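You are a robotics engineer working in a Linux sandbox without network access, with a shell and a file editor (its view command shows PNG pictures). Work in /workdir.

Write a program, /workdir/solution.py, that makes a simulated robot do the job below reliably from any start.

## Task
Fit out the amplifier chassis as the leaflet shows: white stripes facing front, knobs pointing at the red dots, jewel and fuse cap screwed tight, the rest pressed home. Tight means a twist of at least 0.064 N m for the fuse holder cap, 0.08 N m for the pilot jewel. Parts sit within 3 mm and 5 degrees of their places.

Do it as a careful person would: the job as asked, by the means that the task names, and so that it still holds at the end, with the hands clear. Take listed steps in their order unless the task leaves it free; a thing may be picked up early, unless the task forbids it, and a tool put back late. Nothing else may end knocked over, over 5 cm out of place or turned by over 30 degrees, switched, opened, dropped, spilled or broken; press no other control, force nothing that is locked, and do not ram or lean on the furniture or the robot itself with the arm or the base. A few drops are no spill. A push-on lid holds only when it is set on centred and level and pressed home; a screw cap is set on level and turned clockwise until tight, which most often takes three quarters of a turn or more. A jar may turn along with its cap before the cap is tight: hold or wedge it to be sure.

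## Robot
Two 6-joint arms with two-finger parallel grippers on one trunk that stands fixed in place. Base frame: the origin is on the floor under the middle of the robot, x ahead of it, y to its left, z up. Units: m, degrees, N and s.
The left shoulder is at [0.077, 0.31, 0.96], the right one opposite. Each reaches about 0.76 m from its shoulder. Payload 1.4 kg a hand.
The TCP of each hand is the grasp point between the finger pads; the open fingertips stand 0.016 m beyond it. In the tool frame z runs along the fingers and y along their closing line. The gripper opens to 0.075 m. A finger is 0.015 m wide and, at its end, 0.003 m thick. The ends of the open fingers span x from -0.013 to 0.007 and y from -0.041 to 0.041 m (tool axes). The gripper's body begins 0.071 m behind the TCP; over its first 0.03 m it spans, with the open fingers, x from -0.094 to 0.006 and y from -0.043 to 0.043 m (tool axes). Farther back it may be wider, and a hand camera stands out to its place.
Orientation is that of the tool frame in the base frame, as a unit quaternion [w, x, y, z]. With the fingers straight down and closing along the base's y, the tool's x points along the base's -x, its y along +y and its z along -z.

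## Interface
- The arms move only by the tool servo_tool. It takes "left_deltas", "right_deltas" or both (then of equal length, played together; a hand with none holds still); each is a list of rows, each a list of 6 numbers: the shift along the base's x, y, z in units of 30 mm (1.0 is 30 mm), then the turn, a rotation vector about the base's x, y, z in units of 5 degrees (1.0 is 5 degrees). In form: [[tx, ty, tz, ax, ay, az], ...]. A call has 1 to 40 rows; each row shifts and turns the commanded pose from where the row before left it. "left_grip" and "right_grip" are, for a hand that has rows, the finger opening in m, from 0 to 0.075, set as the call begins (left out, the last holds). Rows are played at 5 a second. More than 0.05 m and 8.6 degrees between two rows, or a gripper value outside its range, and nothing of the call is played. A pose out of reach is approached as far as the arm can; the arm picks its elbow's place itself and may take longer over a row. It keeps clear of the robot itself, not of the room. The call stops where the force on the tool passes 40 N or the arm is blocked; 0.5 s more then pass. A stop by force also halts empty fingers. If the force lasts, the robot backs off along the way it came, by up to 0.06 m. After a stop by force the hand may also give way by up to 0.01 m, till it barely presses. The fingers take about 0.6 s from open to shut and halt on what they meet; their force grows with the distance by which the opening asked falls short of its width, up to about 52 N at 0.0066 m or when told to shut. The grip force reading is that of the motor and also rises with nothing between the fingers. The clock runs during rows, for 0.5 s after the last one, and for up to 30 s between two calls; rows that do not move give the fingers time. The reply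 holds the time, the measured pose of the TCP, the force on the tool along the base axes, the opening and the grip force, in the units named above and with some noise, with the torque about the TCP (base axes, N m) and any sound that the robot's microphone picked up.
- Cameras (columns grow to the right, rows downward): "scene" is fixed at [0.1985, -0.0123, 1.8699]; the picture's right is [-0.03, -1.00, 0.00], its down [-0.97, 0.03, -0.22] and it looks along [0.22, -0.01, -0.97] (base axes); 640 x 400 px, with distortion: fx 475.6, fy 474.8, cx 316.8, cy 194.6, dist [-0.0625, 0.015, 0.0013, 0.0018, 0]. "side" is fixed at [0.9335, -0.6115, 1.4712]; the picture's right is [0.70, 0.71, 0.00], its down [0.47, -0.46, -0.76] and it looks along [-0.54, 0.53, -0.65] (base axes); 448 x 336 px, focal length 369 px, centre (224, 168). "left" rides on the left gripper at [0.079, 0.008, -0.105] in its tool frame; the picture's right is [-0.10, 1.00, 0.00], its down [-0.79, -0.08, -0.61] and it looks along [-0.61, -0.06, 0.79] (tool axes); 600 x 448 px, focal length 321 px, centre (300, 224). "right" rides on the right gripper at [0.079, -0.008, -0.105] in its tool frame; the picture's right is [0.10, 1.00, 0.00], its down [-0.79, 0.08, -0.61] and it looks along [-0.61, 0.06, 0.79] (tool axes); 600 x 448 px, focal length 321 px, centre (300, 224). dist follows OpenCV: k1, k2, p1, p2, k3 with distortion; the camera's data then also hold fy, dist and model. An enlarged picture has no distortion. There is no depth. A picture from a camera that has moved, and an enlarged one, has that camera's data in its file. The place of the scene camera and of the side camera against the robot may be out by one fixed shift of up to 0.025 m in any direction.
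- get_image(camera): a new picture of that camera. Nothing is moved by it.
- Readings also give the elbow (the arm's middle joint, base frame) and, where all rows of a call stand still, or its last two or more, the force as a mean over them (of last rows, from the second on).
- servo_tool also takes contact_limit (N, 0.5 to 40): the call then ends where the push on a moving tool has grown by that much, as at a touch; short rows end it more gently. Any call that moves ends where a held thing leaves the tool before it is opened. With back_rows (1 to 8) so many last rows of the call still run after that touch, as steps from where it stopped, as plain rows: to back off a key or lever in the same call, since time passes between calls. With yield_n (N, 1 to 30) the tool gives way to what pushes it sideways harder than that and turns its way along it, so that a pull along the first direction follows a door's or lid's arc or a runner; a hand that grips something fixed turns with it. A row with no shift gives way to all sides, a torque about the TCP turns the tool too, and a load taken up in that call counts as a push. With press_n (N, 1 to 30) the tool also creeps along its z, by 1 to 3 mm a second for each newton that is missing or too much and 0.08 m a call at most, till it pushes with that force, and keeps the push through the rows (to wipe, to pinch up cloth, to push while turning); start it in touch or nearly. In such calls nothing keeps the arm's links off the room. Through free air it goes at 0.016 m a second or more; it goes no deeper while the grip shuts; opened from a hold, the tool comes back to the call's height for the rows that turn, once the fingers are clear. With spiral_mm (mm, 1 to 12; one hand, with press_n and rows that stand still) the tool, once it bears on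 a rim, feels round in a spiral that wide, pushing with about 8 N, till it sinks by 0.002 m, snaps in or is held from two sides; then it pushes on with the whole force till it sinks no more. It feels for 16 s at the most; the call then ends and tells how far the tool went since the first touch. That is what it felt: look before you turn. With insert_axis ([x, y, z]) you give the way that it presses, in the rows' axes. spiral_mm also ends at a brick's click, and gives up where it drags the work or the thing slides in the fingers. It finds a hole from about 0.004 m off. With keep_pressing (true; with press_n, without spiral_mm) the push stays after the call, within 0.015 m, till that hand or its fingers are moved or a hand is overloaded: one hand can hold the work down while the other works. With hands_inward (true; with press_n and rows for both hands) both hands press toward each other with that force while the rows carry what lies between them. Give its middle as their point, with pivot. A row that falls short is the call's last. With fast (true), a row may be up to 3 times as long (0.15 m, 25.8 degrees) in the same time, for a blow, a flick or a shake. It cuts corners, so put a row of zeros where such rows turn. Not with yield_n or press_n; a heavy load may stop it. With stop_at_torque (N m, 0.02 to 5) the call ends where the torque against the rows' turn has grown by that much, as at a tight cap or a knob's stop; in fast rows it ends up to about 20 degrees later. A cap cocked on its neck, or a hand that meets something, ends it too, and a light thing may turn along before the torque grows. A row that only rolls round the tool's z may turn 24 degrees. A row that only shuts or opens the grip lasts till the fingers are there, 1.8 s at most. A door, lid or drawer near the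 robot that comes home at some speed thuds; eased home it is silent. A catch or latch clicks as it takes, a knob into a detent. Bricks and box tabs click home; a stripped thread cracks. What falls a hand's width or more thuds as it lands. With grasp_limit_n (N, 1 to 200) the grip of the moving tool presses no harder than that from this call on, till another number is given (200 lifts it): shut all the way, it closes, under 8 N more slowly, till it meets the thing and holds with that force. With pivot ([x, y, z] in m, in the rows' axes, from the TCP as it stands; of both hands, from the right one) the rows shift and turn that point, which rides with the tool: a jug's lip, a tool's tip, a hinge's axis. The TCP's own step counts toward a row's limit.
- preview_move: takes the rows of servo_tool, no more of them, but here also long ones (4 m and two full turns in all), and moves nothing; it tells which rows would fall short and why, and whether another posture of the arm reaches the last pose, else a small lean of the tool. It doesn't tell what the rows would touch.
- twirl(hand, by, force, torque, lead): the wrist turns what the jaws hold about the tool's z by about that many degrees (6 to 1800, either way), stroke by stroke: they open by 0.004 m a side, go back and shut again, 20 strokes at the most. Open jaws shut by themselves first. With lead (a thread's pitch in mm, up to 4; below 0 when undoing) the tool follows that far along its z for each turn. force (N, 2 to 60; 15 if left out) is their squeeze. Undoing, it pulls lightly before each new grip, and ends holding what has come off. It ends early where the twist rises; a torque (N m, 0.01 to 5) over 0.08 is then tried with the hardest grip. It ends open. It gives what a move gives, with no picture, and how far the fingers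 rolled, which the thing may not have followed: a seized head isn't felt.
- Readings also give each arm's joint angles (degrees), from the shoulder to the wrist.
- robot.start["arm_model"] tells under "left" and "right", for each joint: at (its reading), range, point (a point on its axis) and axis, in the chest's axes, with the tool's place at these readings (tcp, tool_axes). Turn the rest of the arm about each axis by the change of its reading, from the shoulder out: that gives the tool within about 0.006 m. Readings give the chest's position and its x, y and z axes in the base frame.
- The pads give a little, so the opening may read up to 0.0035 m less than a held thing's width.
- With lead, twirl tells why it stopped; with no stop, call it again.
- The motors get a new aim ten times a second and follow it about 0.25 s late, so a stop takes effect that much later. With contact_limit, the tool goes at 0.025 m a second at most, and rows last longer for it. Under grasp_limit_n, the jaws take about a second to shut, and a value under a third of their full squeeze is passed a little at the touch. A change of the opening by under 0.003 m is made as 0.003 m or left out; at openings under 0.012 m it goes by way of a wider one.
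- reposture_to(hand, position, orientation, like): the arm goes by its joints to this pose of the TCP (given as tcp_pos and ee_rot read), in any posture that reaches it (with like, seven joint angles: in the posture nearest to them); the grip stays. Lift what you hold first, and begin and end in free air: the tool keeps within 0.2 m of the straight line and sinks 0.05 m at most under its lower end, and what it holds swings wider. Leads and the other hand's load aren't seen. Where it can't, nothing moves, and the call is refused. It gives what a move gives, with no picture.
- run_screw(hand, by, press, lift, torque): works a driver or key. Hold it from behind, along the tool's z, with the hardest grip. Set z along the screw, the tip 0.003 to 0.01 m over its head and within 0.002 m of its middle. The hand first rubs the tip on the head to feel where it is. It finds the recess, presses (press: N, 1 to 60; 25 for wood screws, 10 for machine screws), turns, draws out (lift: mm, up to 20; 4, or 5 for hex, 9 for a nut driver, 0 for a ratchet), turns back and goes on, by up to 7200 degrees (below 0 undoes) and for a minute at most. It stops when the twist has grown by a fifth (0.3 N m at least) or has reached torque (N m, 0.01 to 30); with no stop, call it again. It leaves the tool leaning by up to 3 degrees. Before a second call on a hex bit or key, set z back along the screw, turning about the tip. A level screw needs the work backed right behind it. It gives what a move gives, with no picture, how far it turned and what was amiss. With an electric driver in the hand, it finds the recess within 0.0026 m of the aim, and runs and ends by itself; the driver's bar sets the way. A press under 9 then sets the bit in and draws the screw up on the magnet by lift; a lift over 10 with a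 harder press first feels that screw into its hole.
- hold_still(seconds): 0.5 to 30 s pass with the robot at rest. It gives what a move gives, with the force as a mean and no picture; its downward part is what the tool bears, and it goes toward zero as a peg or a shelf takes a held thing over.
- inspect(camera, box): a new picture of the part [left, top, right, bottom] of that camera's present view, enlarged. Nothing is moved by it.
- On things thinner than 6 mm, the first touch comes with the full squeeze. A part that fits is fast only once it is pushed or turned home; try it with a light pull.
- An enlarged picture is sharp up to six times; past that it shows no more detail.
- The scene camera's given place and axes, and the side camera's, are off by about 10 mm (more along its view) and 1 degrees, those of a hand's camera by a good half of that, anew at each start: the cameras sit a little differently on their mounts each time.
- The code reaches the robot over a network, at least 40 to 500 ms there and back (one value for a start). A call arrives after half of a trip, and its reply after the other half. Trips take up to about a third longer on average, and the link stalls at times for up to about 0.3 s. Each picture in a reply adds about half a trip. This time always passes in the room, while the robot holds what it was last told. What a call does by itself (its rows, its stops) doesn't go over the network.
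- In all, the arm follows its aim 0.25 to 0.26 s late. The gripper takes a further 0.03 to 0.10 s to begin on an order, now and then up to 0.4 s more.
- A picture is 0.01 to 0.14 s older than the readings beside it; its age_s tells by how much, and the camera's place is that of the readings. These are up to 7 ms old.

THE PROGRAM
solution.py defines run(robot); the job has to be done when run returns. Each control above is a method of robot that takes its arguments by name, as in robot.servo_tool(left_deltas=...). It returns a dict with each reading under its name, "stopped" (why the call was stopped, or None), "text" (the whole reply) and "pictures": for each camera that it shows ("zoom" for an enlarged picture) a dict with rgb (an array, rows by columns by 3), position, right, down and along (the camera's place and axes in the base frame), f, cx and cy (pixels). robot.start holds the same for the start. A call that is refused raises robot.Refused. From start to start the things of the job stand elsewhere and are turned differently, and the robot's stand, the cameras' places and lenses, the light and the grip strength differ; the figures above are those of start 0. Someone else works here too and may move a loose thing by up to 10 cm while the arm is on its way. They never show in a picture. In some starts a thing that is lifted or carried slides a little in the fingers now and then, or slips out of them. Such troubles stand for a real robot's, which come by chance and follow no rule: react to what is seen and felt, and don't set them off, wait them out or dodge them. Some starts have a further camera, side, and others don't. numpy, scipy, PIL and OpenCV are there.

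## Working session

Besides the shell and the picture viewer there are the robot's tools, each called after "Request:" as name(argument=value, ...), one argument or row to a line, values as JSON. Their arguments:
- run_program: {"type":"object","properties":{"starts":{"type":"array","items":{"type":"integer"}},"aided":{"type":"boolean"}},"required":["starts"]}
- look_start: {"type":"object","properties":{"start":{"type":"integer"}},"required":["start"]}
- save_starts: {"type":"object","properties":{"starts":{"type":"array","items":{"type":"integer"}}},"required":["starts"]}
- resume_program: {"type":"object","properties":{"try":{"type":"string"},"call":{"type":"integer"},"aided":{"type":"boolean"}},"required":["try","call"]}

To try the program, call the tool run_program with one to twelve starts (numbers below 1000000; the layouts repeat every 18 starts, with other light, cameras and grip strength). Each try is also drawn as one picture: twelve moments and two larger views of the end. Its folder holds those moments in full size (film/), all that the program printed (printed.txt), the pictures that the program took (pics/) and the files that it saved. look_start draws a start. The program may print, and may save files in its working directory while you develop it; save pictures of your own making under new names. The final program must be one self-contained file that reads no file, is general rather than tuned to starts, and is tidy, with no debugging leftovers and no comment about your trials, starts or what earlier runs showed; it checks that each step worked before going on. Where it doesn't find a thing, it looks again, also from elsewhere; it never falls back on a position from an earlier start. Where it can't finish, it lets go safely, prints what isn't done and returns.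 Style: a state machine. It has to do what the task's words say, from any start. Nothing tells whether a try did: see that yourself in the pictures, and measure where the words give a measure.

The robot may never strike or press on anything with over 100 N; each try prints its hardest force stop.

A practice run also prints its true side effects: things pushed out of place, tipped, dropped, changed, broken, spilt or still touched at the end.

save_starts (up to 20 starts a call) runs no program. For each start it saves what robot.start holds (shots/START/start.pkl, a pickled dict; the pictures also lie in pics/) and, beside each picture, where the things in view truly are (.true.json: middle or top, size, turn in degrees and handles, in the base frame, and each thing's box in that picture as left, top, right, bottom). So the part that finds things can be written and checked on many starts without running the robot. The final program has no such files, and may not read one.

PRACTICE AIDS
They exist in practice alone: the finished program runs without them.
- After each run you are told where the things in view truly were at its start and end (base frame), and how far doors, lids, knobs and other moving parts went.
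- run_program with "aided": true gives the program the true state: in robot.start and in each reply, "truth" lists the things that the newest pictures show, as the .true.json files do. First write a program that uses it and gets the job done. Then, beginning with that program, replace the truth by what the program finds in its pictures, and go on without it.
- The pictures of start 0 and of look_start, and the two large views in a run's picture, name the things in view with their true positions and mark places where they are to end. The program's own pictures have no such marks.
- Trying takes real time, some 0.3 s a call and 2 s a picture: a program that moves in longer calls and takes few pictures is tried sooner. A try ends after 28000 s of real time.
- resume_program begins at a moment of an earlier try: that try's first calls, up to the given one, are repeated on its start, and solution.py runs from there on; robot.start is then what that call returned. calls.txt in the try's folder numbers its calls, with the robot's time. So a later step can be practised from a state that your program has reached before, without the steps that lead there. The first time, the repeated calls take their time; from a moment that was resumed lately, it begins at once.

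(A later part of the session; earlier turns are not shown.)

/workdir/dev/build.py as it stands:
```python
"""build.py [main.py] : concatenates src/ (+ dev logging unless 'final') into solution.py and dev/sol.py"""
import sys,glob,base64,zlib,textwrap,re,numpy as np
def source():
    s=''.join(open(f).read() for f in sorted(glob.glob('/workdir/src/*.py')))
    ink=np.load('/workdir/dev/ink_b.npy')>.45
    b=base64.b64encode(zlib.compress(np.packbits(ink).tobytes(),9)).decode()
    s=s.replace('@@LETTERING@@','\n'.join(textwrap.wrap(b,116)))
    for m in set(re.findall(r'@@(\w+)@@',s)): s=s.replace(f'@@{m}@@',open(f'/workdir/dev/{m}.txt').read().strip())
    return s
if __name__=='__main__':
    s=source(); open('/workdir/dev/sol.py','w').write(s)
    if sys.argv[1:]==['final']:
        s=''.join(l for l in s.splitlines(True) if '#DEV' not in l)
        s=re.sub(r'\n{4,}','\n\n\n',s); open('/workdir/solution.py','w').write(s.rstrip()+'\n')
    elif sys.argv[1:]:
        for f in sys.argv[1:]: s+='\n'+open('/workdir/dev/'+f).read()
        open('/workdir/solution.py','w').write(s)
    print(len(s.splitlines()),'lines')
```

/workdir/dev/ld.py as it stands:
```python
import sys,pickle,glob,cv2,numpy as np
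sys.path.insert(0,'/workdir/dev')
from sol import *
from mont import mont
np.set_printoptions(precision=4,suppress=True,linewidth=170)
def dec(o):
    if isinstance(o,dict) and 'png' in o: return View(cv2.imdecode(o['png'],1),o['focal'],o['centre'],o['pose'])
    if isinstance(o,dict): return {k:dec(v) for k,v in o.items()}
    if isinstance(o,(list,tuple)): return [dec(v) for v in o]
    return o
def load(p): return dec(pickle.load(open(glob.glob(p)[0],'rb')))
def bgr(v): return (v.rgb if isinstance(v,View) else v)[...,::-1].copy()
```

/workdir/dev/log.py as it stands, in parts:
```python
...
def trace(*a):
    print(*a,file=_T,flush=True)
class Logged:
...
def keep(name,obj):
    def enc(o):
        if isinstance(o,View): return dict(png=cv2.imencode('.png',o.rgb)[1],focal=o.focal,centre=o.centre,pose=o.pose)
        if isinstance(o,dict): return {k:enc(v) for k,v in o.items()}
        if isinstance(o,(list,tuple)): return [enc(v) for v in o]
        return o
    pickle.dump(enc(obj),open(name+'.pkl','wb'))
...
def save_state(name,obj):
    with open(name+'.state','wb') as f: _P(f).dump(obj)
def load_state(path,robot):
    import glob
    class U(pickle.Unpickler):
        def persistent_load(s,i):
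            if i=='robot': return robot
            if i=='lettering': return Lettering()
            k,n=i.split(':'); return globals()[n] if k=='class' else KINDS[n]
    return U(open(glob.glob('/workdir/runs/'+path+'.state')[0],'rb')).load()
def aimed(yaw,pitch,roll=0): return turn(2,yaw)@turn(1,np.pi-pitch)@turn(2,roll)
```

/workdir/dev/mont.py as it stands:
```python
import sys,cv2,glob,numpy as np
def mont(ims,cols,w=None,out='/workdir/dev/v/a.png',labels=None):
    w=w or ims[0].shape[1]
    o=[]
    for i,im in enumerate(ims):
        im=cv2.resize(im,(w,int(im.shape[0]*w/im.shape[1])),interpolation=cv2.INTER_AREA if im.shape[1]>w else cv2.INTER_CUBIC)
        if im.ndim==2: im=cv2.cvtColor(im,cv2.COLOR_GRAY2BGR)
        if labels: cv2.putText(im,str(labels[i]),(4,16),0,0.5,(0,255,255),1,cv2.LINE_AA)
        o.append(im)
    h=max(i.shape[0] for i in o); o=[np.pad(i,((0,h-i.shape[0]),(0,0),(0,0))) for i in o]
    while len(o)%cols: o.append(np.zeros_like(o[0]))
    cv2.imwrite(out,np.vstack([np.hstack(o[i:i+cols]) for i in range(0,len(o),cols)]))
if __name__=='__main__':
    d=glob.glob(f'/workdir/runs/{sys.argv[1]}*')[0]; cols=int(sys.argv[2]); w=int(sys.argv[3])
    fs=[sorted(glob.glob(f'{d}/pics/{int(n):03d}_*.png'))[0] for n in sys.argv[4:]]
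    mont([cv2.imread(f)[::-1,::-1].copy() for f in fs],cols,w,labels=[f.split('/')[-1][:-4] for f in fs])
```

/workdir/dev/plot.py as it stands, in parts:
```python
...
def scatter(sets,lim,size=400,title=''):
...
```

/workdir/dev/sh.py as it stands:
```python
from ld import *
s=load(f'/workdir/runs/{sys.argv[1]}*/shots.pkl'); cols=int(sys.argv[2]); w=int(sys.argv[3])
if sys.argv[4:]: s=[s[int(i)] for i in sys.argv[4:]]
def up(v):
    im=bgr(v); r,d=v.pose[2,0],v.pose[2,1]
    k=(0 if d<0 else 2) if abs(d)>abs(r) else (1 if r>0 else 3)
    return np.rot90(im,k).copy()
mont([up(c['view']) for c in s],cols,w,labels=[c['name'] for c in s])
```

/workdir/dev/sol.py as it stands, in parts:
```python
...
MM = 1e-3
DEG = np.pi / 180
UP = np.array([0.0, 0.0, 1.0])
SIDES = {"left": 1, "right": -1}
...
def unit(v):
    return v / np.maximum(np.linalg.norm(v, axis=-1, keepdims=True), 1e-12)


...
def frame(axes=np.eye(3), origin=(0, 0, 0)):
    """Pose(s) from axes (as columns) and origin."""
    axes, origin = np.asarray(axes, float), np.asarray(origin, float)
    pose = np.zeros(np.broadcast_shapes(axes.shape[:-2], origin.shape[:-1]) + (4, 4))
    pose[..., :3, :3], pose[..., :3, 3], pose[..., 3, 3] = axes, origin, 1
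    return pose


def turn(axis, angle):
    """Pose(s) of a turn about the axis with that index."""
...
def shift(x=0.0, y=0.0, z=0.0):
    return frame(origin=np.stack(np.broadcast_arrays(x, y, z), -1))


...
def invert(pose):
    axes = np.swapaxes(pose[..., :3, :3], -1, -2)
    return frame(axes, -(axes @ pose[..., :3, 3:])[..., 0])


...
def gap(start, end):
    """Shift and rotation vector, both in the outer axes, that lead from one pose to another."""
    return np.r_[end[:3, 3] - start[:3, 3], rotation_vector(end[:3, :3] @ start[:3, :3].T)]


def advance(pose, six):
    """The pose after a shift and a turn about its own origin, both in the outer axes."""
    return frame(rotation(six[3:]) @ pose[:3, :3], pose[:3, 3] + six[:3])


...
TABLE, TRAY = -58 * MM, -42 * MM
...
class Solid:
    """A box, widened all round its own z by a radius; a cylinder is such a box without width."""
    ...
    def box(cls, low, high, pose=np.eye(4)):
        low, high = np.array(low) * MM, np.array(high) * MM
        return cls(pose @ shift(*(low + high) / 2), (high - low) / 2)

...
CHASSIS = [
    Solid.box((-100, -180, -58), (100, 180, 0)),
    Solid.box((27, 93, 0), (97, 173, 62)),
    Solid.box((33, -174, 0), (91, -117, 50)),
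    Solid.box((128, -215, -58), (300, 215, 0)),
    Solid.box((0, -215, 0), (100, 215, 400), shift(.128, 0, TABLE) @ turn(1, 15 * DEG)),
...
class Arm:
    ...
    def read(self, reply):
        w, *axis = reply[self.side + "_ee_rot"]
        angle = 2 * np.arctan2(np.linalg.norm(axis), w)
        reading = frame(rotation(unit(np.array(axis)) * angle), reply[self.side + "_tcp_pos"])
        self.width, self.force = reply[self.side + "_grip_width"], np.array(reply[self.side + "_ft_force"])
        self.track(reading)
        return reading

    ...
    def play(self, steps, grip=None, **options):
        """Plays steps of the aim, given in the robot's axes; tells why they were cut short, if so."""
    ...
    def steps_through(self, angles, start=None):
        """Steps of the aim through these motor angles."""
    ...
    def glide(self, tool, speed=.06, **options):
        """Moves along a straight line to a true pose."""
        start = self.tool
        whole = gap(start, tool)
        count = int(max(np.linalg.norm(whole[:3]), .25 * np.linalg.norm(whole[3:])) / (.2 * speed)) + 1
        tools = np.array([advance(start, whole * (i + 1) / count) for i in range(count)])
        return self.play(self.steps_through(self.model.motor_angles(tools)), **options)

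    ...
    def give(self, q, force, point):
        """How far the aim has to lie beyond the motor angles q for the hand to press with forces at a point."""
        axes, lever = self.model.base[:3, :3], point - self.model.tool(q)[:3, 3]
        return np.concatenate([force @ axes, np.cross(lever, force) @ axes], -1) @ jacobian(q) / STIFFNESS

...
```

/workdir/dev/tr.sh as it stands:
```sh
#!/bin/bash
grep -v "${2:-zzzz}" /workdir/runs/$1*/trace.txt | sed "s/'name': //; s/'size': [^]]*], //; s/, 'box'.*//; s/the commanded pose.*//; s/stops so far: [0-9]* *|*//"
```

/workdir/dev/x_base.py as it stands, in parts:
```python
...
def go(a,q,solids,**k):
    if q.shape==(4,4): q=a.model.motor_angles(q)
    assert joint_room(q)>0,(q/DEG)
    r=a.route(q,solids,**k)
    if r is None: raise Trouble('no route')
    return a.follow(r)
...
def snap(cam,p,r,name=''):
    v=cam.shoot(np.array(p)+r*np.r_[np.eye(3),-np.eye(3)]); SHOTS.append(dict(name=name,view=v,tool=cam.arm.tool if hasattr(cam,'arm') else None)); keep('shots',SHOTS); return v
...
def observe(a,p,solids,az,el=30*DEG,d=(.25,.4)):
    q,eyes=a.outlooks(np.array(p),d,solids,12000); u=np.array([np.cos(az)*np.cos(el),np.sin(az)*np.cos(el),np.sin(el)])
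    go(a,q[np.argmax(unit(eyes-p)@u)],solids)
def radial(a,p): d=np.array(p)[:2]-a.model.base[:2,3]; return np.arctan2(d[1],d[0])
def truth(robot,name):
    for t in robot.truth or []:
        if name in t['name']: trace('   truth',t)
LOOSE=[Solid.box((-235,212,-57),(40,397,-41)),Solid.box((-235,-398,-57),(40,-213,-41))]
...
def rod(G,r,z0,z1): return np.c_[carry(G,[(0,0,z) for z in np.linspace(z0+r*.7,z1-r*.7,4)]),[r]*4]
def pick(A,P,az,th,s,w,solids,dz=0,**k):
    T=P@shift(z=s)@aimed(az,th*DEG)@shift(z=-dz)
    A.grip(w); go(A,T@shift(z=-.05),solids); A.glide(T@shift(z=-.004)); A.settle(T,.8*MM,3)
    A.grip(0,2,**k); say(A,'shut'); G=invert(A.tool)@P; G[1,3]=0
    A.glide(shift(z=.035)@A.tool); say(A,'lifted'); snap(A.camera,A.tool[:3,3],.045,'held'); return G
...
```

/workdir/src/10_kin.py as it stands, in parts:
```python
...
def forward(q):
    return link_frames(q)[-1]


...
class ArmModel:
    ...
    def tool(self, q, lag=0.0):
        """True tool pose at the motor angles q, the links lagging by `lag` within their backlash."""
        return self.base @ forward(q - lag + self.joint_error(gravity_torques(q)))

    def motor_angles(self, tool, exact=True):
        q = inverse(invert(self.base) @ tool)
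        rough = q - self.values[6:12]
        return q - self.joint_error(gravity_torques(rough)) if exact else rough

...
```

```bash
cd /workdir && dev/tr.sh 014 "681\|0.339\|0.636\|settle"; cd dev; python3 sh.py 014 8 230
```

```text
shut #118 t=140.7 w=19.6 gf=51.8 F=[-0.3  0.3  0.5] M=[0.04, 0.01, 0.02] p=[-171.2  365.5  -10.8] aim-read=[-0.  -0.5 -0.3 -0.3  0.2 -0.1] 
lifted #119 t=141.9 w=19.6 gf=52.2 F=[ 0.1  0.6 -0.7] M=[-0.01, -0.04, -0.04] p=[-173.4  365.1   20.4] aim-read=[ 2.1  0.9  3.8 -0.2 -0.2  0.1] 
pre off [ 1.1 -1.   5.5] -> end [ 6.1 -2.1  4.6] F [ 0.2 -0.5  2.2] stuck
pre off [ 0.9 -2.8 10.3] -> end [ 3.6 -4.4  4.7] F [ 0.7 -0.1  1.8] stuck
pre off [-1.9  0.3  9.3] -> end [-0.1 -0.3  1.6] F [-0.8  0.   0.4] IN
pre off [-0.1  1.8  8.5] -> end [3.4 0.8 4.2] F [ 0.8 -0.3  1.7] stuck
pre off [0.6 0.4 7.2] -> end [ 3.5 -1.5  4.6] F [0.  0.4 0.8] stuck
pre off [ 0.1 -0.1  8.5] -> end [ 2.8 -1.6  4.5] F [0.9 0.  1.6] stuck
pre F20 [  6.  -4. -20.] #167 t=187.0 w=19.5 gf=52.1 F=[-0.3  0.  -0.6] M=[0.01, -0.1, 0.02] p=[ 8.8 14.2 47.5] aim-read=[0. 0. 0. 0. 0. 0.]  stopped in row 2 (left hand): the arm was blocked; 
   truth {'preamp tube', 'centre': [0.551, 0.086, 0.81], 'yaw': -117.0, 'tilt': 97, 'foot_top_z': [0.794, 0.826]}
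shut #176 t=197.9 w=33.8 gf=52.1 F=[-1.8 -0.3  0.7] M=[-0.02, 0.0, -0.01] p=[-82.1 350.3  -6.3] aim-read=[ 6.1 -0.6  5.3  0.1 -1.8  0.1] 
lifted #177 t=199.0 w=33.8 gf=52.4 F=[-0.3 -0.3 -1.4] M=[0.03, -0.04, -0.05] p=[-91.9 348.9  14.7] aim-read=[10.1  0.6 13.8  0.3 -2.9  0.2] 
cap off [ 2.4  0.9 11.2] -> end [10.7 -2.   9.4] F [0.  0.9 1.2] stuck
cap off [-0.2 -2.6 13.6] -> end [ 5.9 -4.2  9.5] F [-0.9  0.3  3.6] stuck
cap off [-5.2  1.1 11.4] -> end [-2.4  0.2  6.8] F [-2.1  1.   3.5] stuck
cap off [-1.4  2.2 10.8] -> end [ 4.9 -0.2  9.7] F [ 3.2 -1.8  2.6] stuck
cap off [ 1.   1.  11.5] -> end [ 6.  -0.3  9.2] F [-1.2  0.1  2.9] stuck
cap off [-2.   1.3 14.1] -> end [ 3.8 -0.4  9.2] F [-3.2  0.2  3.4] stuck
no snap #229 t=246.8 w=33.7 gf=51.7 F=[-7.3  0.4 26.2] M=[0.13, 0.17, 0.07] p=[-11.9 127.   46.6] aim-read=[-77.3  23.4 -96.7   4.9  18.4   0.8] 
   truth {'can capacitor', 'centre': [0.526, 0.173, 0.818], 'yaw': -90.0, 'tilt': 94, 'foot_top_z': [0.798, 0.839]}
   truth {'fuse holder cap', 'centre': [0.388, -0.233, 0.766], 'yaw': 76.0, 'tilt': 0, 'foot_top_z': [0.756, 0.776]}
shut #241 t=269.4 w=10.8 gf=51.7 F=[-0.6 -0.4  0.1] M=[-0.02, -0.02, 0.02] p=[-127.2 -327.1  -24.3] aim-read=[-0.8  0.5  0.3 -0.  -0.1 -0.2] 
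lifted #242 t=270.6 w=10.8 gf=52.1 F=[-1.9 -0.6 -1. ] M=[0.03, -0.07, 0.04] p=[-129.3 -326.9    6.2] aim-read=[ 2.2 -0.8  4.6  0.1 -0.6 -0.1] 
bulb off [ 3.6 -0.2 11.7] -> end [8.7 4.5 7.4] F [-1.3 -1.8  1.9] stuck
bulb off [ 0.8 -1.7 16.1] -> end [ 1.9 -0.5  6.7] F [2.4 1.9 1.4] stuck
bulb off [-1.8 -0.  12.2] -> end [0.6 2.7 8.4] F [3.1 2.7 0.7] stuck
bulb off [-0.6  1.1 12.5] -> end [4.8 5.2 7.7] F [0.5 0.6 2.2] stuck
bulb off [ 1.8 -1.  12.8] -> end [5.5 2.6 8. ] F [2.7 2.5 1.2] stuck
bulb off [-0.4 -0.3 12.2] -> end [2.3 2.1 7.8] F [ 0.2 -0.5  1.8] stuck
no snap #288 t=314.0 w=10.6 gf=52.1 F=[-2.3 -2.2 15.4] M=[-0.06, 0.09, 0.05] p=[-64.1  77.9  30.2] aim-read=[ -52.1  -47.1 -106.1  -12.5   13.5    0.4] 
   truth {'pilot bulb', 'centre': [0.537, 0.138, 0.804], 'yaw': -142.0, 'tilt': 90, 'foot_top_z': [0.796, 0.812]}
shut #298 t=325.9 w=5.3 gf=52.3 F=[ 0.  -0.4 -0.3] M=[0.01, 0.0, 0.04] p=[-128.  -246.9  -20.4] aim-read=[-0.2  1.3  2.  -0.1 -0.1  0.1] 
lifted #299 t=327.0 w=5.3 gf=51.9 F=[ 0.5  0.  -1.1] M=[-0.01, -0.01, -0.01] p=[-130.3 -247.3   10.9] aim-read=[ 2.   1.1  3.7  0.1 -0.3  0.1] 
fuse off [ 4.5 -5.7 13.7] -> end [ 8.4 -0.2  9.7] F [ 1.  -2.   5.7] stuck
fuse off [ 0.9 -7.2 19.2] -> end [ 6.5 -0.9 16.7] F [ -6.5 -10.1   2.9] stuck
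fuse off [ 3.4 -3.9 19.5] -> end [ 7.1  3.6 16.8] F [ 0.  -6.5  3. ] stuck
fuse off [ 2.8 -1.7 20.5] -> end [ 6.9  5.4 16. ] F [-4.3 -8.   3.3] stuck
fuse off [ 3.7 -3.4 20.2] -> end [ 7.8  1.4 16.9] F [ 0.5 -2.9  2.3] stuck
fuse off [ 3.4 -3.6 21.5] -> end [ 7.4  1.8 16.7] F [ 1.2 -3.4  3.1] stuck
no snap #348 t=373.9 w=5.2 gf=51.9 F=[-2.8 -4.  13.5] M=[0.12, 0.14, 0.08] p=[-61.3 142.2  25.7] aim-read=[ -48.5  -43.  -113.4  -13.4   12.3    0.9] 
   truth {'mains fuse', 'centre': [0.547, 0.19, 0.801], 'yaw': 20.0, 'tilt': 90, 'foot_top_z': [0.797, 0.806]}
   truth {'fuse holder cap', 'centre': [0.388, -0.233, 0.766], 'yaw': 77.0, 'tilt': 0, 'foot_top_z': [0.756, 0.776]}
```

```bash
cd /workdir && cat > dev/x8.py <<'E'
def run(robot):
    robot=Logged(robot); S=load_state('007_start0/cal',robot); robot.n=S['n']; arms=S['arms']
    solids=CHASSIS+LOOSE+[Solid.box((-300,230,-57),(150,600,45))]; D=[]; rng=np.random.default_rng(1)
    for a,p,th in zip(arms,((0,.14,.13),(-.12,-.2,.12)),(52,25)): go(a,shift(*p)@aimed(radial(a,p)+.2,th*DEG),solids)
    C=[a.q+a.slack for a in arms]; cur=[c.copy() for c in C]
    for k in range(420):
        n=rng.choice([1,1,2,3,5,8]); args={}; rec=dict(n=n)
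        for i,a in enumerate(arms):
            v=rng.choice([0,.004,.01,.02,.04,.08,.15,.3,.5],6)*np.array([1,1,1,1.5,1.5,1.5])*DEG
            v*=np.where(rng.random(6)<.5-(cur[i]-C[i])/(8*DEG),1,-1)
            st=a.steps_through(cur[i]+v*np.arange(1,n+1)[:,None]); cur[i]=cur[i]+n*v
            for s in st: a.aim=advance(a.aim,s)
            args[a.side+'_deltas']=(np.array(st)/a.ROW).tolist(); rec[a.side]=dict(v=v,aim=cur[i])
        r=robot.servo_tool(**args); rec['t']=r['t']; rec['stop']=r['stopped']
        for a in arms: a.read(r); rec[a.side].update(q=a.q,J=np.array(r[a.side+'_joint angles']),pose=a.reading,F=np.r_[r[a.side+'_ft_force'],r[a.side+'_wrist_torque']])
        D.append(rec)
    keep('D',D)
E
python3 dev/build.py log.py x_base.py x8.py
```

```text
920 lines
```

Request:
resume_program(
  try="007_start0",
  call=111,
)

```text
start 0: the program ran to its end; ended at 662 s after 422 calls; force stops 0; side effects: none; picture: runs/015_start0/film.png
truly, at the start (base frame, m): mains fuse middle [0.463, -0.195, 0.761], turned -90.0 degrees; rectifier tube middle [0.415, 0.473, 0.758], turned -171.0 degrees; power tube middle [0.681, 0.33, 0.755], turned -14.0 degrees; power tube middle [0.503, 0.31, 0.791], turned -90.0 degrees; preamp tube middle [0.413, 0.415, 0.779], turned -90.0 degrees; preamp tube middle [0.339, 0.452, 0.75], turned 62.0 degrees; preamp tube middle [0.636, 0.457, 0.75], turned 100.0 degrees; tube shield middle [0.597, -0.23, 0.77], turned -65.0 degrees; tube shield middle [0.695, -0.286, 0.754], turned 127.0 degrees; tube shield middle [0.472, -0.409, 0.754], turned 22.0 degrees; can capacitor middle [0.503, 0.4, 0.786], turned -90.0 degrees; pilot bulb middle [0.463, -0.275, 0.76], turned -90.0 degrees;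 fuse holder cap middle [0.388, -0.233, 0.766], turned 76.0 degrees; pilot jewel middle [0.403, -0.3, 0.772], turned -90.0 degrees; pointer knob middle [0.525, -0.195, 0.765], turned -90.0 degrees; pointer knob middle [0.525, -0.255, 0.765], turned -90.0 degrees
truly, at the end (base frame, m): rectifier tube middle [0.415, 0.473, 0.758], turned -171.0 degrees; power tube middle [0.681, 0.33, 0.755], turned -14.0 degrees; power tube middle [0.503, 0.31, 0.791], turned -90.0 degrees; preamp tube middle [0.413, 0.415, 0.779], turned -90.0 degrees; preamp tube middle [0.339, 0.452, 0.75], turned 62.0 degrees; preamp tube middle [0.636, 0.457, 0.75], turned 100.0 degrees; tube shield middle [0.597, -0.23, 0.77], turned -65.0 degrees; tube shield middle [0.695, -0.286, 0.754], turned 127.0 degrees; tube shield middle [0.472, -0.409, 0.754], turned 22.0 degrees; can capacitor middle [0.503, 0.4, 0.786], turned -90.0 degrees; fuse holder cap middle [0.388, -0.233, 0.766], turned 76.0 degrees; pilot jewel middle [0.403, -0.3, 0.772], turned -90.0 degrees; pointer knob middle [0.525, -0.195, 0.765], turned -90.0 degrees; pointer knob middle [0.525, -0.255, 0.765], turned -90.0 degrees; pointer knob middle [0.525, -0.315, 0.765], turned -90.0 degrees; fittings board middle [0.488, -0.255, 0.748], turned -90.0 degrees
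```

```bash
cd /workdir/dev && cat > fr0.py <<'E'
from ld import *; from plot import *
D=load('/workdir/runs/015*/D.pkl'); np.set_printoptions(precision=2)
def get(side):
    J=np.array([d[side]['J'][[0,1,3,4,5,6]] for d in D]); q=np.array([d[side]['q'] for d in D])/DEG
    sg=np.sign([np.corrcoef(J[:,j],q[:,j])[0,1] for j in range(6)]); off=(q-sg*J).mean(0)
    if __name__=='__main__': print(sg,off,(q-sg*J).std(0))
    return sg*J+off,q,np.array([d[side]['aim'] for d in D])/DEG,np.array([d[side]['v'] for d in D])/DEG,np.array([d['n'] for d in D])
if __name__=='__main__':
  print([d['stop'] for d in D if d['stop']], np.diff([d['t'] for d in D])[:10],[d['n'] for d in D][1:11])
  for side in SIDES:
    J,q,aim,v,n=get(side); q=(J*2+q)/3; e=aim-q
    for j in range(6):
        print(side,j,'range',e[:,j].min().round(2),e[:,j].max().round(2))
        vs=np.unique(v[:,j].round(4))
        if side=='left' or j in(1,3):
          print('  v ',vs); print('  e ',np.array([e[(abs(v[:,j]-x)<1e-4)&(n>=3),j].mean() for x in vs])); print('  sd',np.array([e[(abs(v[:,j]-x)<1e-4)&(n>=3),j].std() for x in vs]))
E
python3 fr0.py
```

```text
[] [0.7 1.6 1.5 1.2 1.5 0.8 1.  1.6 1.  1.6] [np.int64(1), np.int64(5), np.int64(5), np.int64(3), np.int64(5), np.int64(1), np.int64(2), np.int64(5), np.int64(2), np.int64(5)]
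[-1.  1.  1.  1.  1. -1.] [ -0.     0.   -13.76   0.   -90.     0.  ] [0.04 0.05 0.08 0.09 0.07 0.05]
left 0 range -0.26 0.51
  v  [-0.5  -0.3  -0.15 -0.08 -0.04 -0.02 -0.01 -0.   -0.    0.    0.01  0.02  0.04  0.08  0.15  0.3   0.5 ]
  e  [-0.01  0.05 -0.1   0.02  0.04  0.07  0.15  0.07  0.14  0.07  0.19  0.15  0.22  0.23  0.31  0.22  0.19]
  sd [0.05 0.09 0.02 0.11 0.12 0.13 0.11 0.13 0.13 0.13 0.08 0.14 0.15 0.13 0.07 0.07 0.08]
left 1 range -0.92 0.52
  v  [-0.5  -0.3  -0.15 -0.08 -0.04 -0.02 -0.01 -0.   -0.    0.    0.01  0.02  0.04  0.08  0.15  0.3   0.5 ]
  e  [-0.4  -0.4  -0.35 -0.32 -0.28 -0.14 -0.08 -0.16 -0.08 -0.03 -0.02 -0.07  0.1   0.19  0.2   0.19  0.26]
  sd [0.16 0.17 0.21 0.22 0.17 0.21 0.22 0.24 0.22 0.21 0.15 0.19 0.21 0.17 0.14 0.14 0.13]
left 2 range -1.2 0.24
  v  [-0.5  -0.3  -0.15 -0.08 -0.04 -0.02 -0.01 -0.   -0.    0.    0.01  0.02  0.04  0.08  0.15  0.3   0.5 ]
  e  [-0.56 -0.42 -0.55 -0.64 -0.52 -0.51 -0.49 -0.36 -0.42 -0.36 -0.53 -0.36 -0.33 -0.21 -0.18 -0.48 -0.23]
  sd [0.24 0.38 0.32 0.17 0.25 0.19 0.22 0.29 0.26 0.29 0.27 0.22 0.2  0.3  0.28 0.22 0.26]
left 3 range -0.41 1.52
  v  [-0.75 -0.45 -0.23 -0.12 -0.06 -0.03 -0.01 -0.01 -0.    0.01  0.01  0.03  0.06  0.12  0.23  0.45  0.75]
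  e  [0.26 0.38 0.58 0.48 0.48 0.44 0.56 0.61 0.5  0.49 0.52 0.45 0.52 0.7  0.75 0.73 0.71]
  sd [0.36 0.31 0.26 0.22 0.38 0.26 0.39 0.36 0.34 0.4  0.38 0.34 0.45 0.32 0.39 0.34 0.36]
left 4 range -0.66 0.33
  v  [-0.75 -0.45 -0.23 -0.12 -0.06 -0.03 -0.01 -0.01 -0.    0.01  0.01  0.03  0.06  0.12  0.23  0.45  0.75]
  e  [-0.49 -0.37 -0.43 -0.25 -0.25 -0.21 -0.22 -0.19 -0.21 -0.11 -0.18 -0.12 -0.19 -0.1   0.05  0.07  0.12]
  sd [0.12 0.19 0.13 0.19 0.13 0.08 0.19 0.14 0.13 0.07 0.17 0.17 0.18 0.18 0.16 0.14 0.15]
left 5 range -0.7 0.55
  v  [-0.75 -0.45 -0.23 -0.12 -0.06 -0.03 -0.01 -0.01  0.    0.01  0.01  0.03  0.06  0.12  0.23  0.45  0.75]
  e  [-0.37 -0.38 -0.24 -0.21 -0.26 -0.18 -0.14 -0.09 -0.12 -0.14 -0.08 -0.08 -0.09 -0.04 -0.02 -0.06 -0.03]
  sd [0.19 0.14 0.16 0.14 0.19 0.08 0.15 0.1  0.15 0.15 0.14 0.11 0.17 0.24 0.2  0.16 0.15]
[ 1.  1.  1.  1. -1.  1.] [ -0.    -0.   -13.76  -0.    90.     0.  ] [0.04 0.05 0.08 0.08 0.06 0.05]
right 0 range -0.57 0.23
right 1 range -0.88 0.52
  v  [-0.5  -0.3  -0.15 -0.08 -0.04 -0.02 -0.01 -0.   -0.    0.    0.01  0.02  0.04  0.08  0.15  0.3   0.5 ]
  e  [-0.53 -0.38 -0.43 -0.26 -0.31 -0.19 -0.26 -0.21 -0.17 -0.19 -0.12 -0.16 -0.1   0.05  0.15  0.17  0.15]
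  sd [0.18 0.17 0.16 0.17 0.11 0.21 0.13 0.07 0.14 0.07 0.12 0.16 0.12 0.18 0.16 0.12 0.16]
right 2 range -0.59 0.81
right 3 range -0.71 0.7
  v  [-0.75 -0.45 -0.23 -0.12 -0.06 -0.03 -0.01 -0.01  0.    0.01  0.01  0.03  0.06  0.12  0.23  0.45  0.75]
  e  [-0.23 -0.32 -0.07 -0.15 -0.32  0.06 -0.03 -0.05 -0.04  0.   -0.08 -0.06 -0.    0.09  0.16  0.1   0.09]
  sd [0.23 0.24 0.14 0.31 0.29 0.27 0.29 0.15 0.25 0.16 0.21 0.2  0.23 0.23 0.21 0.25 0.12]
right 4 range -0.46 0.78
right 5 range -0.74 0.41
```

```bash
cd /workdir/dev && cat > fr1.py <<'E'
from fr0 import *
ims=[]
for side in ('left',):
    J,q,aim,v,n=get(side); q=(J*2+q)/3; e=aim-q; dq=np.diff(q,axis=0); da=np.diff(aim,axis=0)
    for j in (0,1,2,3):
        z=np.abs(v[1:,j])<.007; s=~z&(np.abs(da[:,j])<.25); b=~z&~s
        x=e[:-1,j]+da[:,j]
        ims.append(scatter([(x[m],dq[m,j]) for m in(z,s,b)],((-1.5,1.5),(-1.5,1.5)),380,'j%d dq vs newerr'%j))
        ims.append(scatter([(q[v[:,j]*k>0,j]-q[:,j].mean(),e[v[:,j]*k>0,j]) for k in(1,-1)],((-4,4),(-1.5,1.5)),380,'e vs q'))
        ims.append(scatter([(np.flatnonzero(v[:,j]*k>0),e[v[:,j]*k>0,j]) for k in(1,-1)],((0,420),(-1.5,1.5)),380,'e vs time'))
mont([ims[i*3+k] for k in range(3) for i in range(4)],4)
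E
python3 fr1.py
```

```text
(no output)
```

View /workdir/dev/v/a.png

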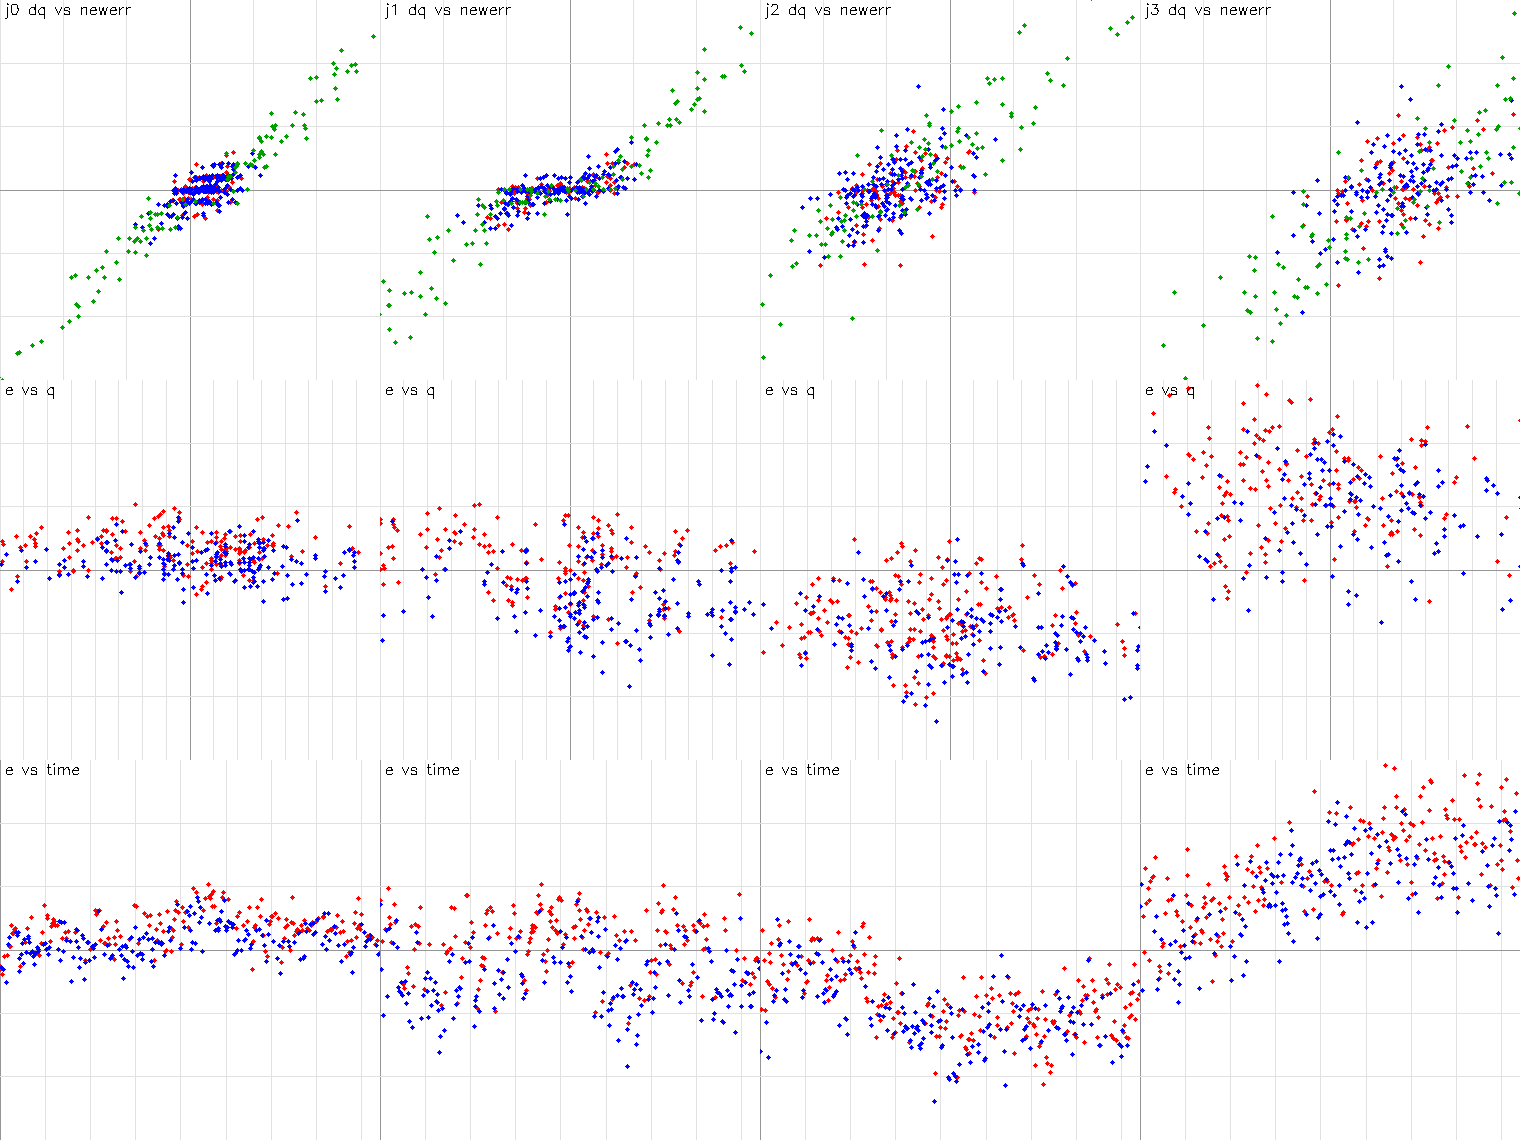

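```bash
cd /workdir/dev && cat > fr2.py <<'E'
from fr0 import *
ROW=np.array([.03]*3+[5*DEG]*3); U=np.array([1e3]*3+[57.3]*3)
for side in SIDES:
    O=shift(.06,.3*SIDES[side],.96)
    for dec in (9,3,2):
        d=D[0][side]; cur=d['aim']-D[0]['n']*d['v']; ideal=O@forward(cur); hyp=ideal.copy(); E=[]
        for r in D:
            d=r[side]
            for k in range(r['n']):
                cur=cur+d['v']; nx=O@forward(cur); s=gap(ideal,nx); ideal=nx; hyp=advance(hyp,np.round(s/ROW,dec)*ROW)
            E.append(gap(d['pose'],hyp)*U)
        E=np.array(E); print(side,dec,'sd',E.std(0),'diff sd',np.diff(E,axis=0).std(0),'thirds',[E[i:i+100].mean(0).round(1) for i in(0,160,320)])
E
python3 fr2.py; head -c 600 /workdir/runs/015*/calls.txt | tail -3; ls /workdir/runs/015*/
```

```text
left 9 sd [0.83 1.27 2.33 0.19 0.31 0.23] diff sd [0.9  1.21 2.3  0.2  0.33 0.24] thirds [array([ 0.3, -0.2,  2. , -0.2, -0.1, -0.1]), array([ 1.1,  0.9,  2.1, -0.2,  0.1,  0.1]), array([ 0.1,  0.7,  2.4, -0.3,  0.2,  0.2])]
left 3 sd [0.88 1.34 2.33 0.19 0.31 0.22] diff sd [0.91 1.21 2.3  0.2  0.33 0.24] thirds [array([ 0.1, -0. ,  2.1, -0.2, -0.1, -0.1]), array([ 0.6,  1.3,  2.1, -0.2,  0.1,  0. ]), array([-0.8,  1.2,  2.5, -0.2,  0.1,  0.1])]
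left 2 sd [1.37 1.79 2.9  0.36 0.55 0.27] diff sd [0.96 1.25 2.32 0.21 0.34 0.25] thirds [array([ 1.8,  1. ,  2.7,  0.6, -0.4, -0.4]), array([ 2.4,  0.1, -0.8,  0.5, -1. , -0.6]), array([ 2.3, -1.2,  1.3,  0.7, -1.6, -0.7])]
right 9 sd [0.78 1.07 1.69 0.21 0.26 0.21] diff sd [0.88 0.98 1.66 0.23 0.3  0.23] thirds [array([-0.4, -0.3,  1.3,  0.1, -0. , -0.1]), array([ 0.4, -1.8,  0. , -0.1, -0.1,  0. ]), array([ 0. , -1.7, -0.2,  0. ,  0. ,  0. ])]
right 3 sd [0.8  1.11 1.75 0.21 0.26 0.22] diff sd [0.88 0.98 1.66 0.23 0.3  0.24] thirds [array([-0.4, -0.6,  1.3,  0.1, -0. , -0. ]), array([ 0.5, -2.1, -0.2, -0.1, -0.1,  0.1]), array([ 0.3, -2.1, -0.5,  0. , -0. ,  0.2])]
right 2 sd [1.8  1.51 3.99 0.39 0.76 0.44] diff sd [0.91 1.02 1.71 0.24 0.31 0.24] thirds [array([-3.5, -1.4,  2.6,  0.2, -0. , -0.6]), array([-5.4, -2.6,  7.1,  0.4, -1.8, -0.9]), array([-7.2, -1. , 12.1, -0.2, -1. , -0.5])]
32 25.0 s inspect
33 29.9 s servo_tool
34 30.0 s insD.pkl
calls.txt
film
film.png
printed.txt
solution.py
trace.txt
```

```bash
cd /workdir && cat >> dev/x_base.py <<'E'
def descend(A,tool,heights=(.016,.010,.006,.003),along=UP):
    "closed-loop approach; returns slack estimate"
    A.glide(shift(*along*(heights[0]+.008))@tool); est=A.slack*0
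    for i,h in enumerate(heights):
        T=shift(*along*h)@tool; q=A.model.motor_angles(T)
        A.play(A.steps_through([(A.q+A.slack+q+est)/2,q+est])); est=est+(A.slack-est)*(1 if i==0 else .7)
    return est,gap(A.tool,T)
def scan(A,G,S,depth,off,F=1.8,tilt=0,zig=5,span=3,n=16,per=2):
    u=unit(A.tool[:3,2]*[1,1,0]); u=np.array([np.cos(radial(A,S[:3,3])),np.sin(radial(A,S[:3,3])),0]); w=np.cross(UP,u)
    R=shift(z=depth)@S; R=advance(R,np.r_[(u*off[0]+w*off[1])*MM,w*tilt*DEG]); Gi=invert(G)
    est,e=descend(A,shift(*-u*span*MM)@R@Gi,(.013,.007,.0035))
    qs=[]
    for k in range(-2,n+1):
        z=zig*([1,-1][k%2] if per==1 else [1,1,-1,-1][k%4] if per==2 else [0,1,0,-1][k%4])*(0<=k<n)
        P=shift(*(u*span*(2*max(k,0)/n-1)+w*z)*MM)@R; q=A.model.motor_angles(P@Gi)
        qs.append(q+est+A.give(q,-UP*F*min(1,(k+2)/2),P[:3,3]))
    A.play(A.steps_through(qs)); d1=(A.tool@G)[:3,3]-S[:3,3]
    P=frame(S[:3,:3],(A.tool@G)[:3,3]); qs=[]
    for k in range(6):
        Q=shift(*w*MM*[2,-2,2,-2,0,0][k]-UP*.0025*min(k+1,5)/5)@P; q=A.model.motor_angles(Q@Gi); qs.append(q+est+A.give(q,-UP*F,Q[:3,3]))
    A.play(A.steps_through(qs)); d2=(A.tool@G)[:3,3]-S[:3,3]
    c=lambda d:(np.array([d@u,d@w,d[2]])*1e3).round(1)
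    ok=d2[2]<depth-.0025
    trace(f'tilt{tilt} zig{zig} per{per} F{F} off{off} hover err',c(e[:3]),'scan',c(d1),'then',c(d2),'IN' if ok else '--')
    return ok,est
def lift(A,est,h):
    q=A.model.motor_angles(shift(z=h)@A.tool); A.play(A.steps_through(np.linspace(A.q+A.slack*0+est,q+est,4)))
E
cat > dev/x9.py <<'E'
def run(robot):
    robot=Logged(robot); S=load_state('007_start0/cal',robot); robot.n=S['n']; A,B=S['arms']
    C=Solid.cylinder; st=dict(cap=C(shift(-.082,.35,TRAY),.018,0,.07),pre=C(shift(-.172,.365,TRAY),.011,0,.052),pw=C(shift(-.082,.26,TRAY),.016,0,.08))
    solids=lambda:CHASSIS+LOOSE+list(st.values())
    observe(B,(-.01,.07,.02),solids(),-110*DEG)
    for name,src,dst,az,th,s,r,L,depth in (('pre',(-.172,.365,-.047),(-.002,.02,.004),-10,48,.036,.0105,.057,.005),):
        G=pick(A,shift(*src),az*DEG,th,s,2*r+.016,solids()); del st[name]; D=shift(*dst)@turn(2,-15*DEG)
        go(A,shift(z=.03)@D@invert(G),solids(),load=rod(G,r,0,L))
        S.update(n=robot.n,G=G,D=D); save_state('hover',S)
        for kw in (dict(tilt=0,zig=0),dict(tilt=0,zig=5),dict(tilt=6,zig=0),dict(tilt=6,zig=4),dict(tilt=0,zig=5,per=4)):
            for off in ((0,0),(1,1.5),(-1,-1.5),(0,3),(0,-3)):
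                ok,est=scan(A,G,D,depth,off,**kw); lift(A,est,.014)
        snap(A.camera,A.tool[:3,3],.045,'held'); truth(robot,'pre')
E
python3 dev/build.py log.py x_base.py x9.py
```

```text
943 lines
```

Request:
resume_program(
  try="007_start0",
  call=111,
  aided=true,
)

```text
start 0: the program ran to its end; ended at 433 s after 186 calls; force stops 0; side effects: ta preamp0 is still touched; picture: runs/016_start0/film.png
truly, at the start (base frame, m): mains fuse middle [0.463, -0.195, 0.761], turned -90.0 degrees; rectifier tube middle [0.415, 0.473, 0.758], turned -171.0 degrees; power tube middle [0.681, 0.33, 0.755], turned -14.0 degrees; power tube middle [0.503, 0.31, 0.791], turned -90.0 degrees; preamp tube middle [0.413, 0.415, 0.779], turned -90.0 degrees; preamp tube middle [0.339, 0.452, 0.75], turned 62.0 degrees; preamp tube middle [0.636, 0.457, 0.75], turned 100.0 degrees; tube shield middle [0.597, -0.23, 0.77], turned -65.0 degrees; tube shield middle [0.695, -0.286, 0.754], turned 127.0 degrees; tube shield middle [0.472, -0.409, 0.754], turned 22.0 degrees; can capacitor middle [0.503, 0.4, 0.786], turned -90.0 degrees; pilot bulb middle [0.463, -0.275, 0.76], turned -90.0 degrees; fuse holder cap middle [0.388, -0.233, 0.766], turned 76.0 degrees; pilot jewel middle [0.403, -0.3, 0.772], turned -90.0 degrees; pointer knob middle [0.525, -0.195, 0.765], turned -90.0 degrees; pointer knob middle [0.525, -0.255, 0.765], turned -90.0 degrees
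truly, at the end (base frame, m): rectifier tube middle [0.415, 0.473, 0.758], turned -171.0 degrees; power tube middle [0.681, 0.33, 0.755], turned -14.0 degrees; power tube middle [0.503, 0.31, 0.791], turned -90.0 degrees; preamp tube middle [0.584, 0.069, 0.834], turned -101.0 degrees; preamp tube middle [0.339, 0.452, 0.75], turned 62.0 degrees; preamp tube middle [0.636, 0.457, 0.75], turned 100.0 degrees; tube shield middle [0.597, -0.23, 0.77], turned -65.0 degrees; tube shield middle [0.695, -0.286, 0.754], turned 127.0 degrees; tube shield middle [0.472, -0.409, 0.754], turned 22.0 degrees; can capacitor middle [0.503, 0.4, 0.786], turned -90.0 degrees; pilot bulb middle [0.463, -0.275, 0.76], turned -90.0 degrees; fuse holder cap middle [0.388, -0.233, 0.766], turned 76.0 degrees; pilot jewel middle [0.403, -0.3, 0.772], turned -90.0 degrees; pointer knob middle [0.525, -0.195, 0.765], turned -90.0 degrees; pointer knob middle [0.525, -0.255, 0.765], turned -90.0 degrees; pointer knob middle [0.525, -0.315, 0.765], turned -90.0 degrees
```

```bash
cd /workdir && dev/tr.sh 016 "681\|0.339\|0.636\|settle"
```

```text
shut #118 t=140.9 w=19.6 gf=51.9 F=[-1.8  1.   0.6] M=[-0.02, 0.0, -0.01] p=[-171.5  365.5  -10.3] aim-read=[ 0.3 -0.7 -0.4 -0.3  0.3 -0.1] 
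lifted #119 t=142.1 w=19.6 gf=52.0 F=[ 3.2  2.3 -1.7] M=[-0.07, 0.05, -0.08] p=[-172.7  365.2   21.7] aim-read=[ 1.1  0.8  3.  -0.1 -0.4 -0.1] 
tilt0 zig0 per2 F1.8 off(0, 0) hover err [ 0.3 -0.6  0.2] scan [-1.2 -0.5 -0.8] then [-0.4 -0.2 -1.5] IN
tilt0 zig0 per2 F1.8 off(1, 1.5) hover err [ 1.1 -0.5  1.6] scan [-0.7  0.6 -1. ] then [-0.2  0.6 -1.4] IN
tilt0 zig0 per2 F1.8 off(-1, -1.5) hover err [0.3 0.  0.5] scan [-1.3 -1.  -1.2] then [-0.3 -1.  -1.6] IN
tilt0 zig0 per2 F1.8 off(0, 3) hover err [-0.2  0.5 -0. ] scan [2.1 2.4 4.5] then [2.9 2.1 4.4] --
tilt0 zig0 per2 F1.8 off(0, -3) hover err [ 0.2 -0.5 -1.5] scan [-1.  -3.3  4.6] then [ 0.6 -3.7  4.4] --
tilt0 zig5 per2 F1.8 off(0, 0) hover err [-1.   0.2 -1.7] scan [-0.9 -0.4 -1.1] then [ 0.1 -0.5 -1.5] IN
tilt0 zig5 per2 F1.8 off(1, 1.5) hover err [-1.   0.9 -0.6] scan [-0.4  0.6 -1. ] then [ 0.3  0.4 -1.4] IN
tilt0 zig5 per2 F1.8 off(-1, -1.5) hover err [1.5 0.2 1.5] scan [-0.6 -0.9 -0.9] then [ 0.1 -0.9 -1.6] IN
tilt0 zig5 per2 F1.8 off(0, 3) hover err [-0.3 -0.1  0.2] scan [1.9 3.  4.4] then [3.1 2.7 4.4] --
tilt0 zig5 per2 F1.8 off(0, -3) hover err [-1.1 -0.4 -1.2] scan [ 1.8 -3.7  4.3] then [ 3.3 -4.   4.2] --
tilt6 zig0 per2 F1.8 off(0, 0) hover err [ 0.6  0.8 -0.5] scan [-0.9 -0.4  0.2] then [ 0.1 -0.2 -1.6] IN
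tilt6 zig0 per2 F1.8 off(1, 1.5) hover err [-0.9 -1.1 -0.4] scan [-2.4  2.7  4.6] then [0.4 2.7 4.4] --
tilt6 zig0 per2 F1.8 off(-1, -1.5) hover err [ 1.7 -1.7 -0. ] scan [-2.3  0.1  3.6] then [-0.1 -0.2 -1.1] IN
tilt6 zig0 per2 F1.8 off(0, 3) hover err [-0.3 -0.5 -0.3] scan [-2.2  3.6  4.7] then [0.7 3.2 4.3] --
tilt6 zig0 per2 F1.8 off(0, -3) hover err [-0.8 -0.4  0.3] scan [-1.1 -2.5  4. ] then [-0.2 -2.3 -1.2] IN
tilt6 zig4 per2 F1.8 off(0, 0) hover err [-0.5 -0.8 -1.2] scan [-0.9  1.   0.3] then [ 0.2  0.2 -1.2] IN
tilt6 zig4 per2 F1.8 off(1, 1.5) hover err [-0.2 -1.2  1. ] scan [-0.9  1.3 -0.6] then [ 0.1  0.5 -1.7] IN
tilt6 zig4 per2 F1.8 off(-1, -1.5) hover err [ 0.4 -2.  -0.4] scan [-1.9  0.1  3.7] then [-0.4  0.5 -1.2] IN
tilt6 zig4 per2 F1.8 off(0, 3) hover err [-0.1 -0.4  0.5] scan [-3.6  4.1  4.6] then [-1.4  4.6  4.2] --
tilt6 zig4 per2 F1.8 off(0, -3) hover err [-0.6  0.2  0.6] scan [-2.6 -3.4  4.9] then [ 1.  -3.1  4.1] --
tilt0 zig5 per4 F1.8 off(0, 0) hover err [-0.6 -1.4  0.1] scan [-0.2 -0.3 -0.9] then [ 0.4 -0.1 -1.5] IN
tilt0 zig5 per4 F1.8 off(1, 1.5) hover err [-0.4 -1.5 -1. ] scan [-0.5  0.5 -0.9] then [ 0.5  0.5 -1.8] IN
tilt0 zig5 per4 F1.8 off(-1, -1.5) hover err [-0.1 -2.2  0.2] scan [-0.4  0.7 -1. ] then [ 0.4  0.1 -1.5] IN
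tilt0 zig5 per4 F1.8 off(0, 3) hover err [ 1.2 -1.1  0.5] scan [3.1 3.1 4.1] then [4.5 2.5 4.2] --
tilt0 zig5 per4 F1.8 off(0, -3) hover err [-0.2 -1.  -0.6] scan [-0.3 -0.5 -0.9] then [ 0.7 -1.2 -1.6] IN
   truth {'preamp tube', 'centre': [0.584, 0.069, 0.834], 'yaw': -101.0, 'tilt': 3, 'foot_top_z': [0.805, 0.864]}
```

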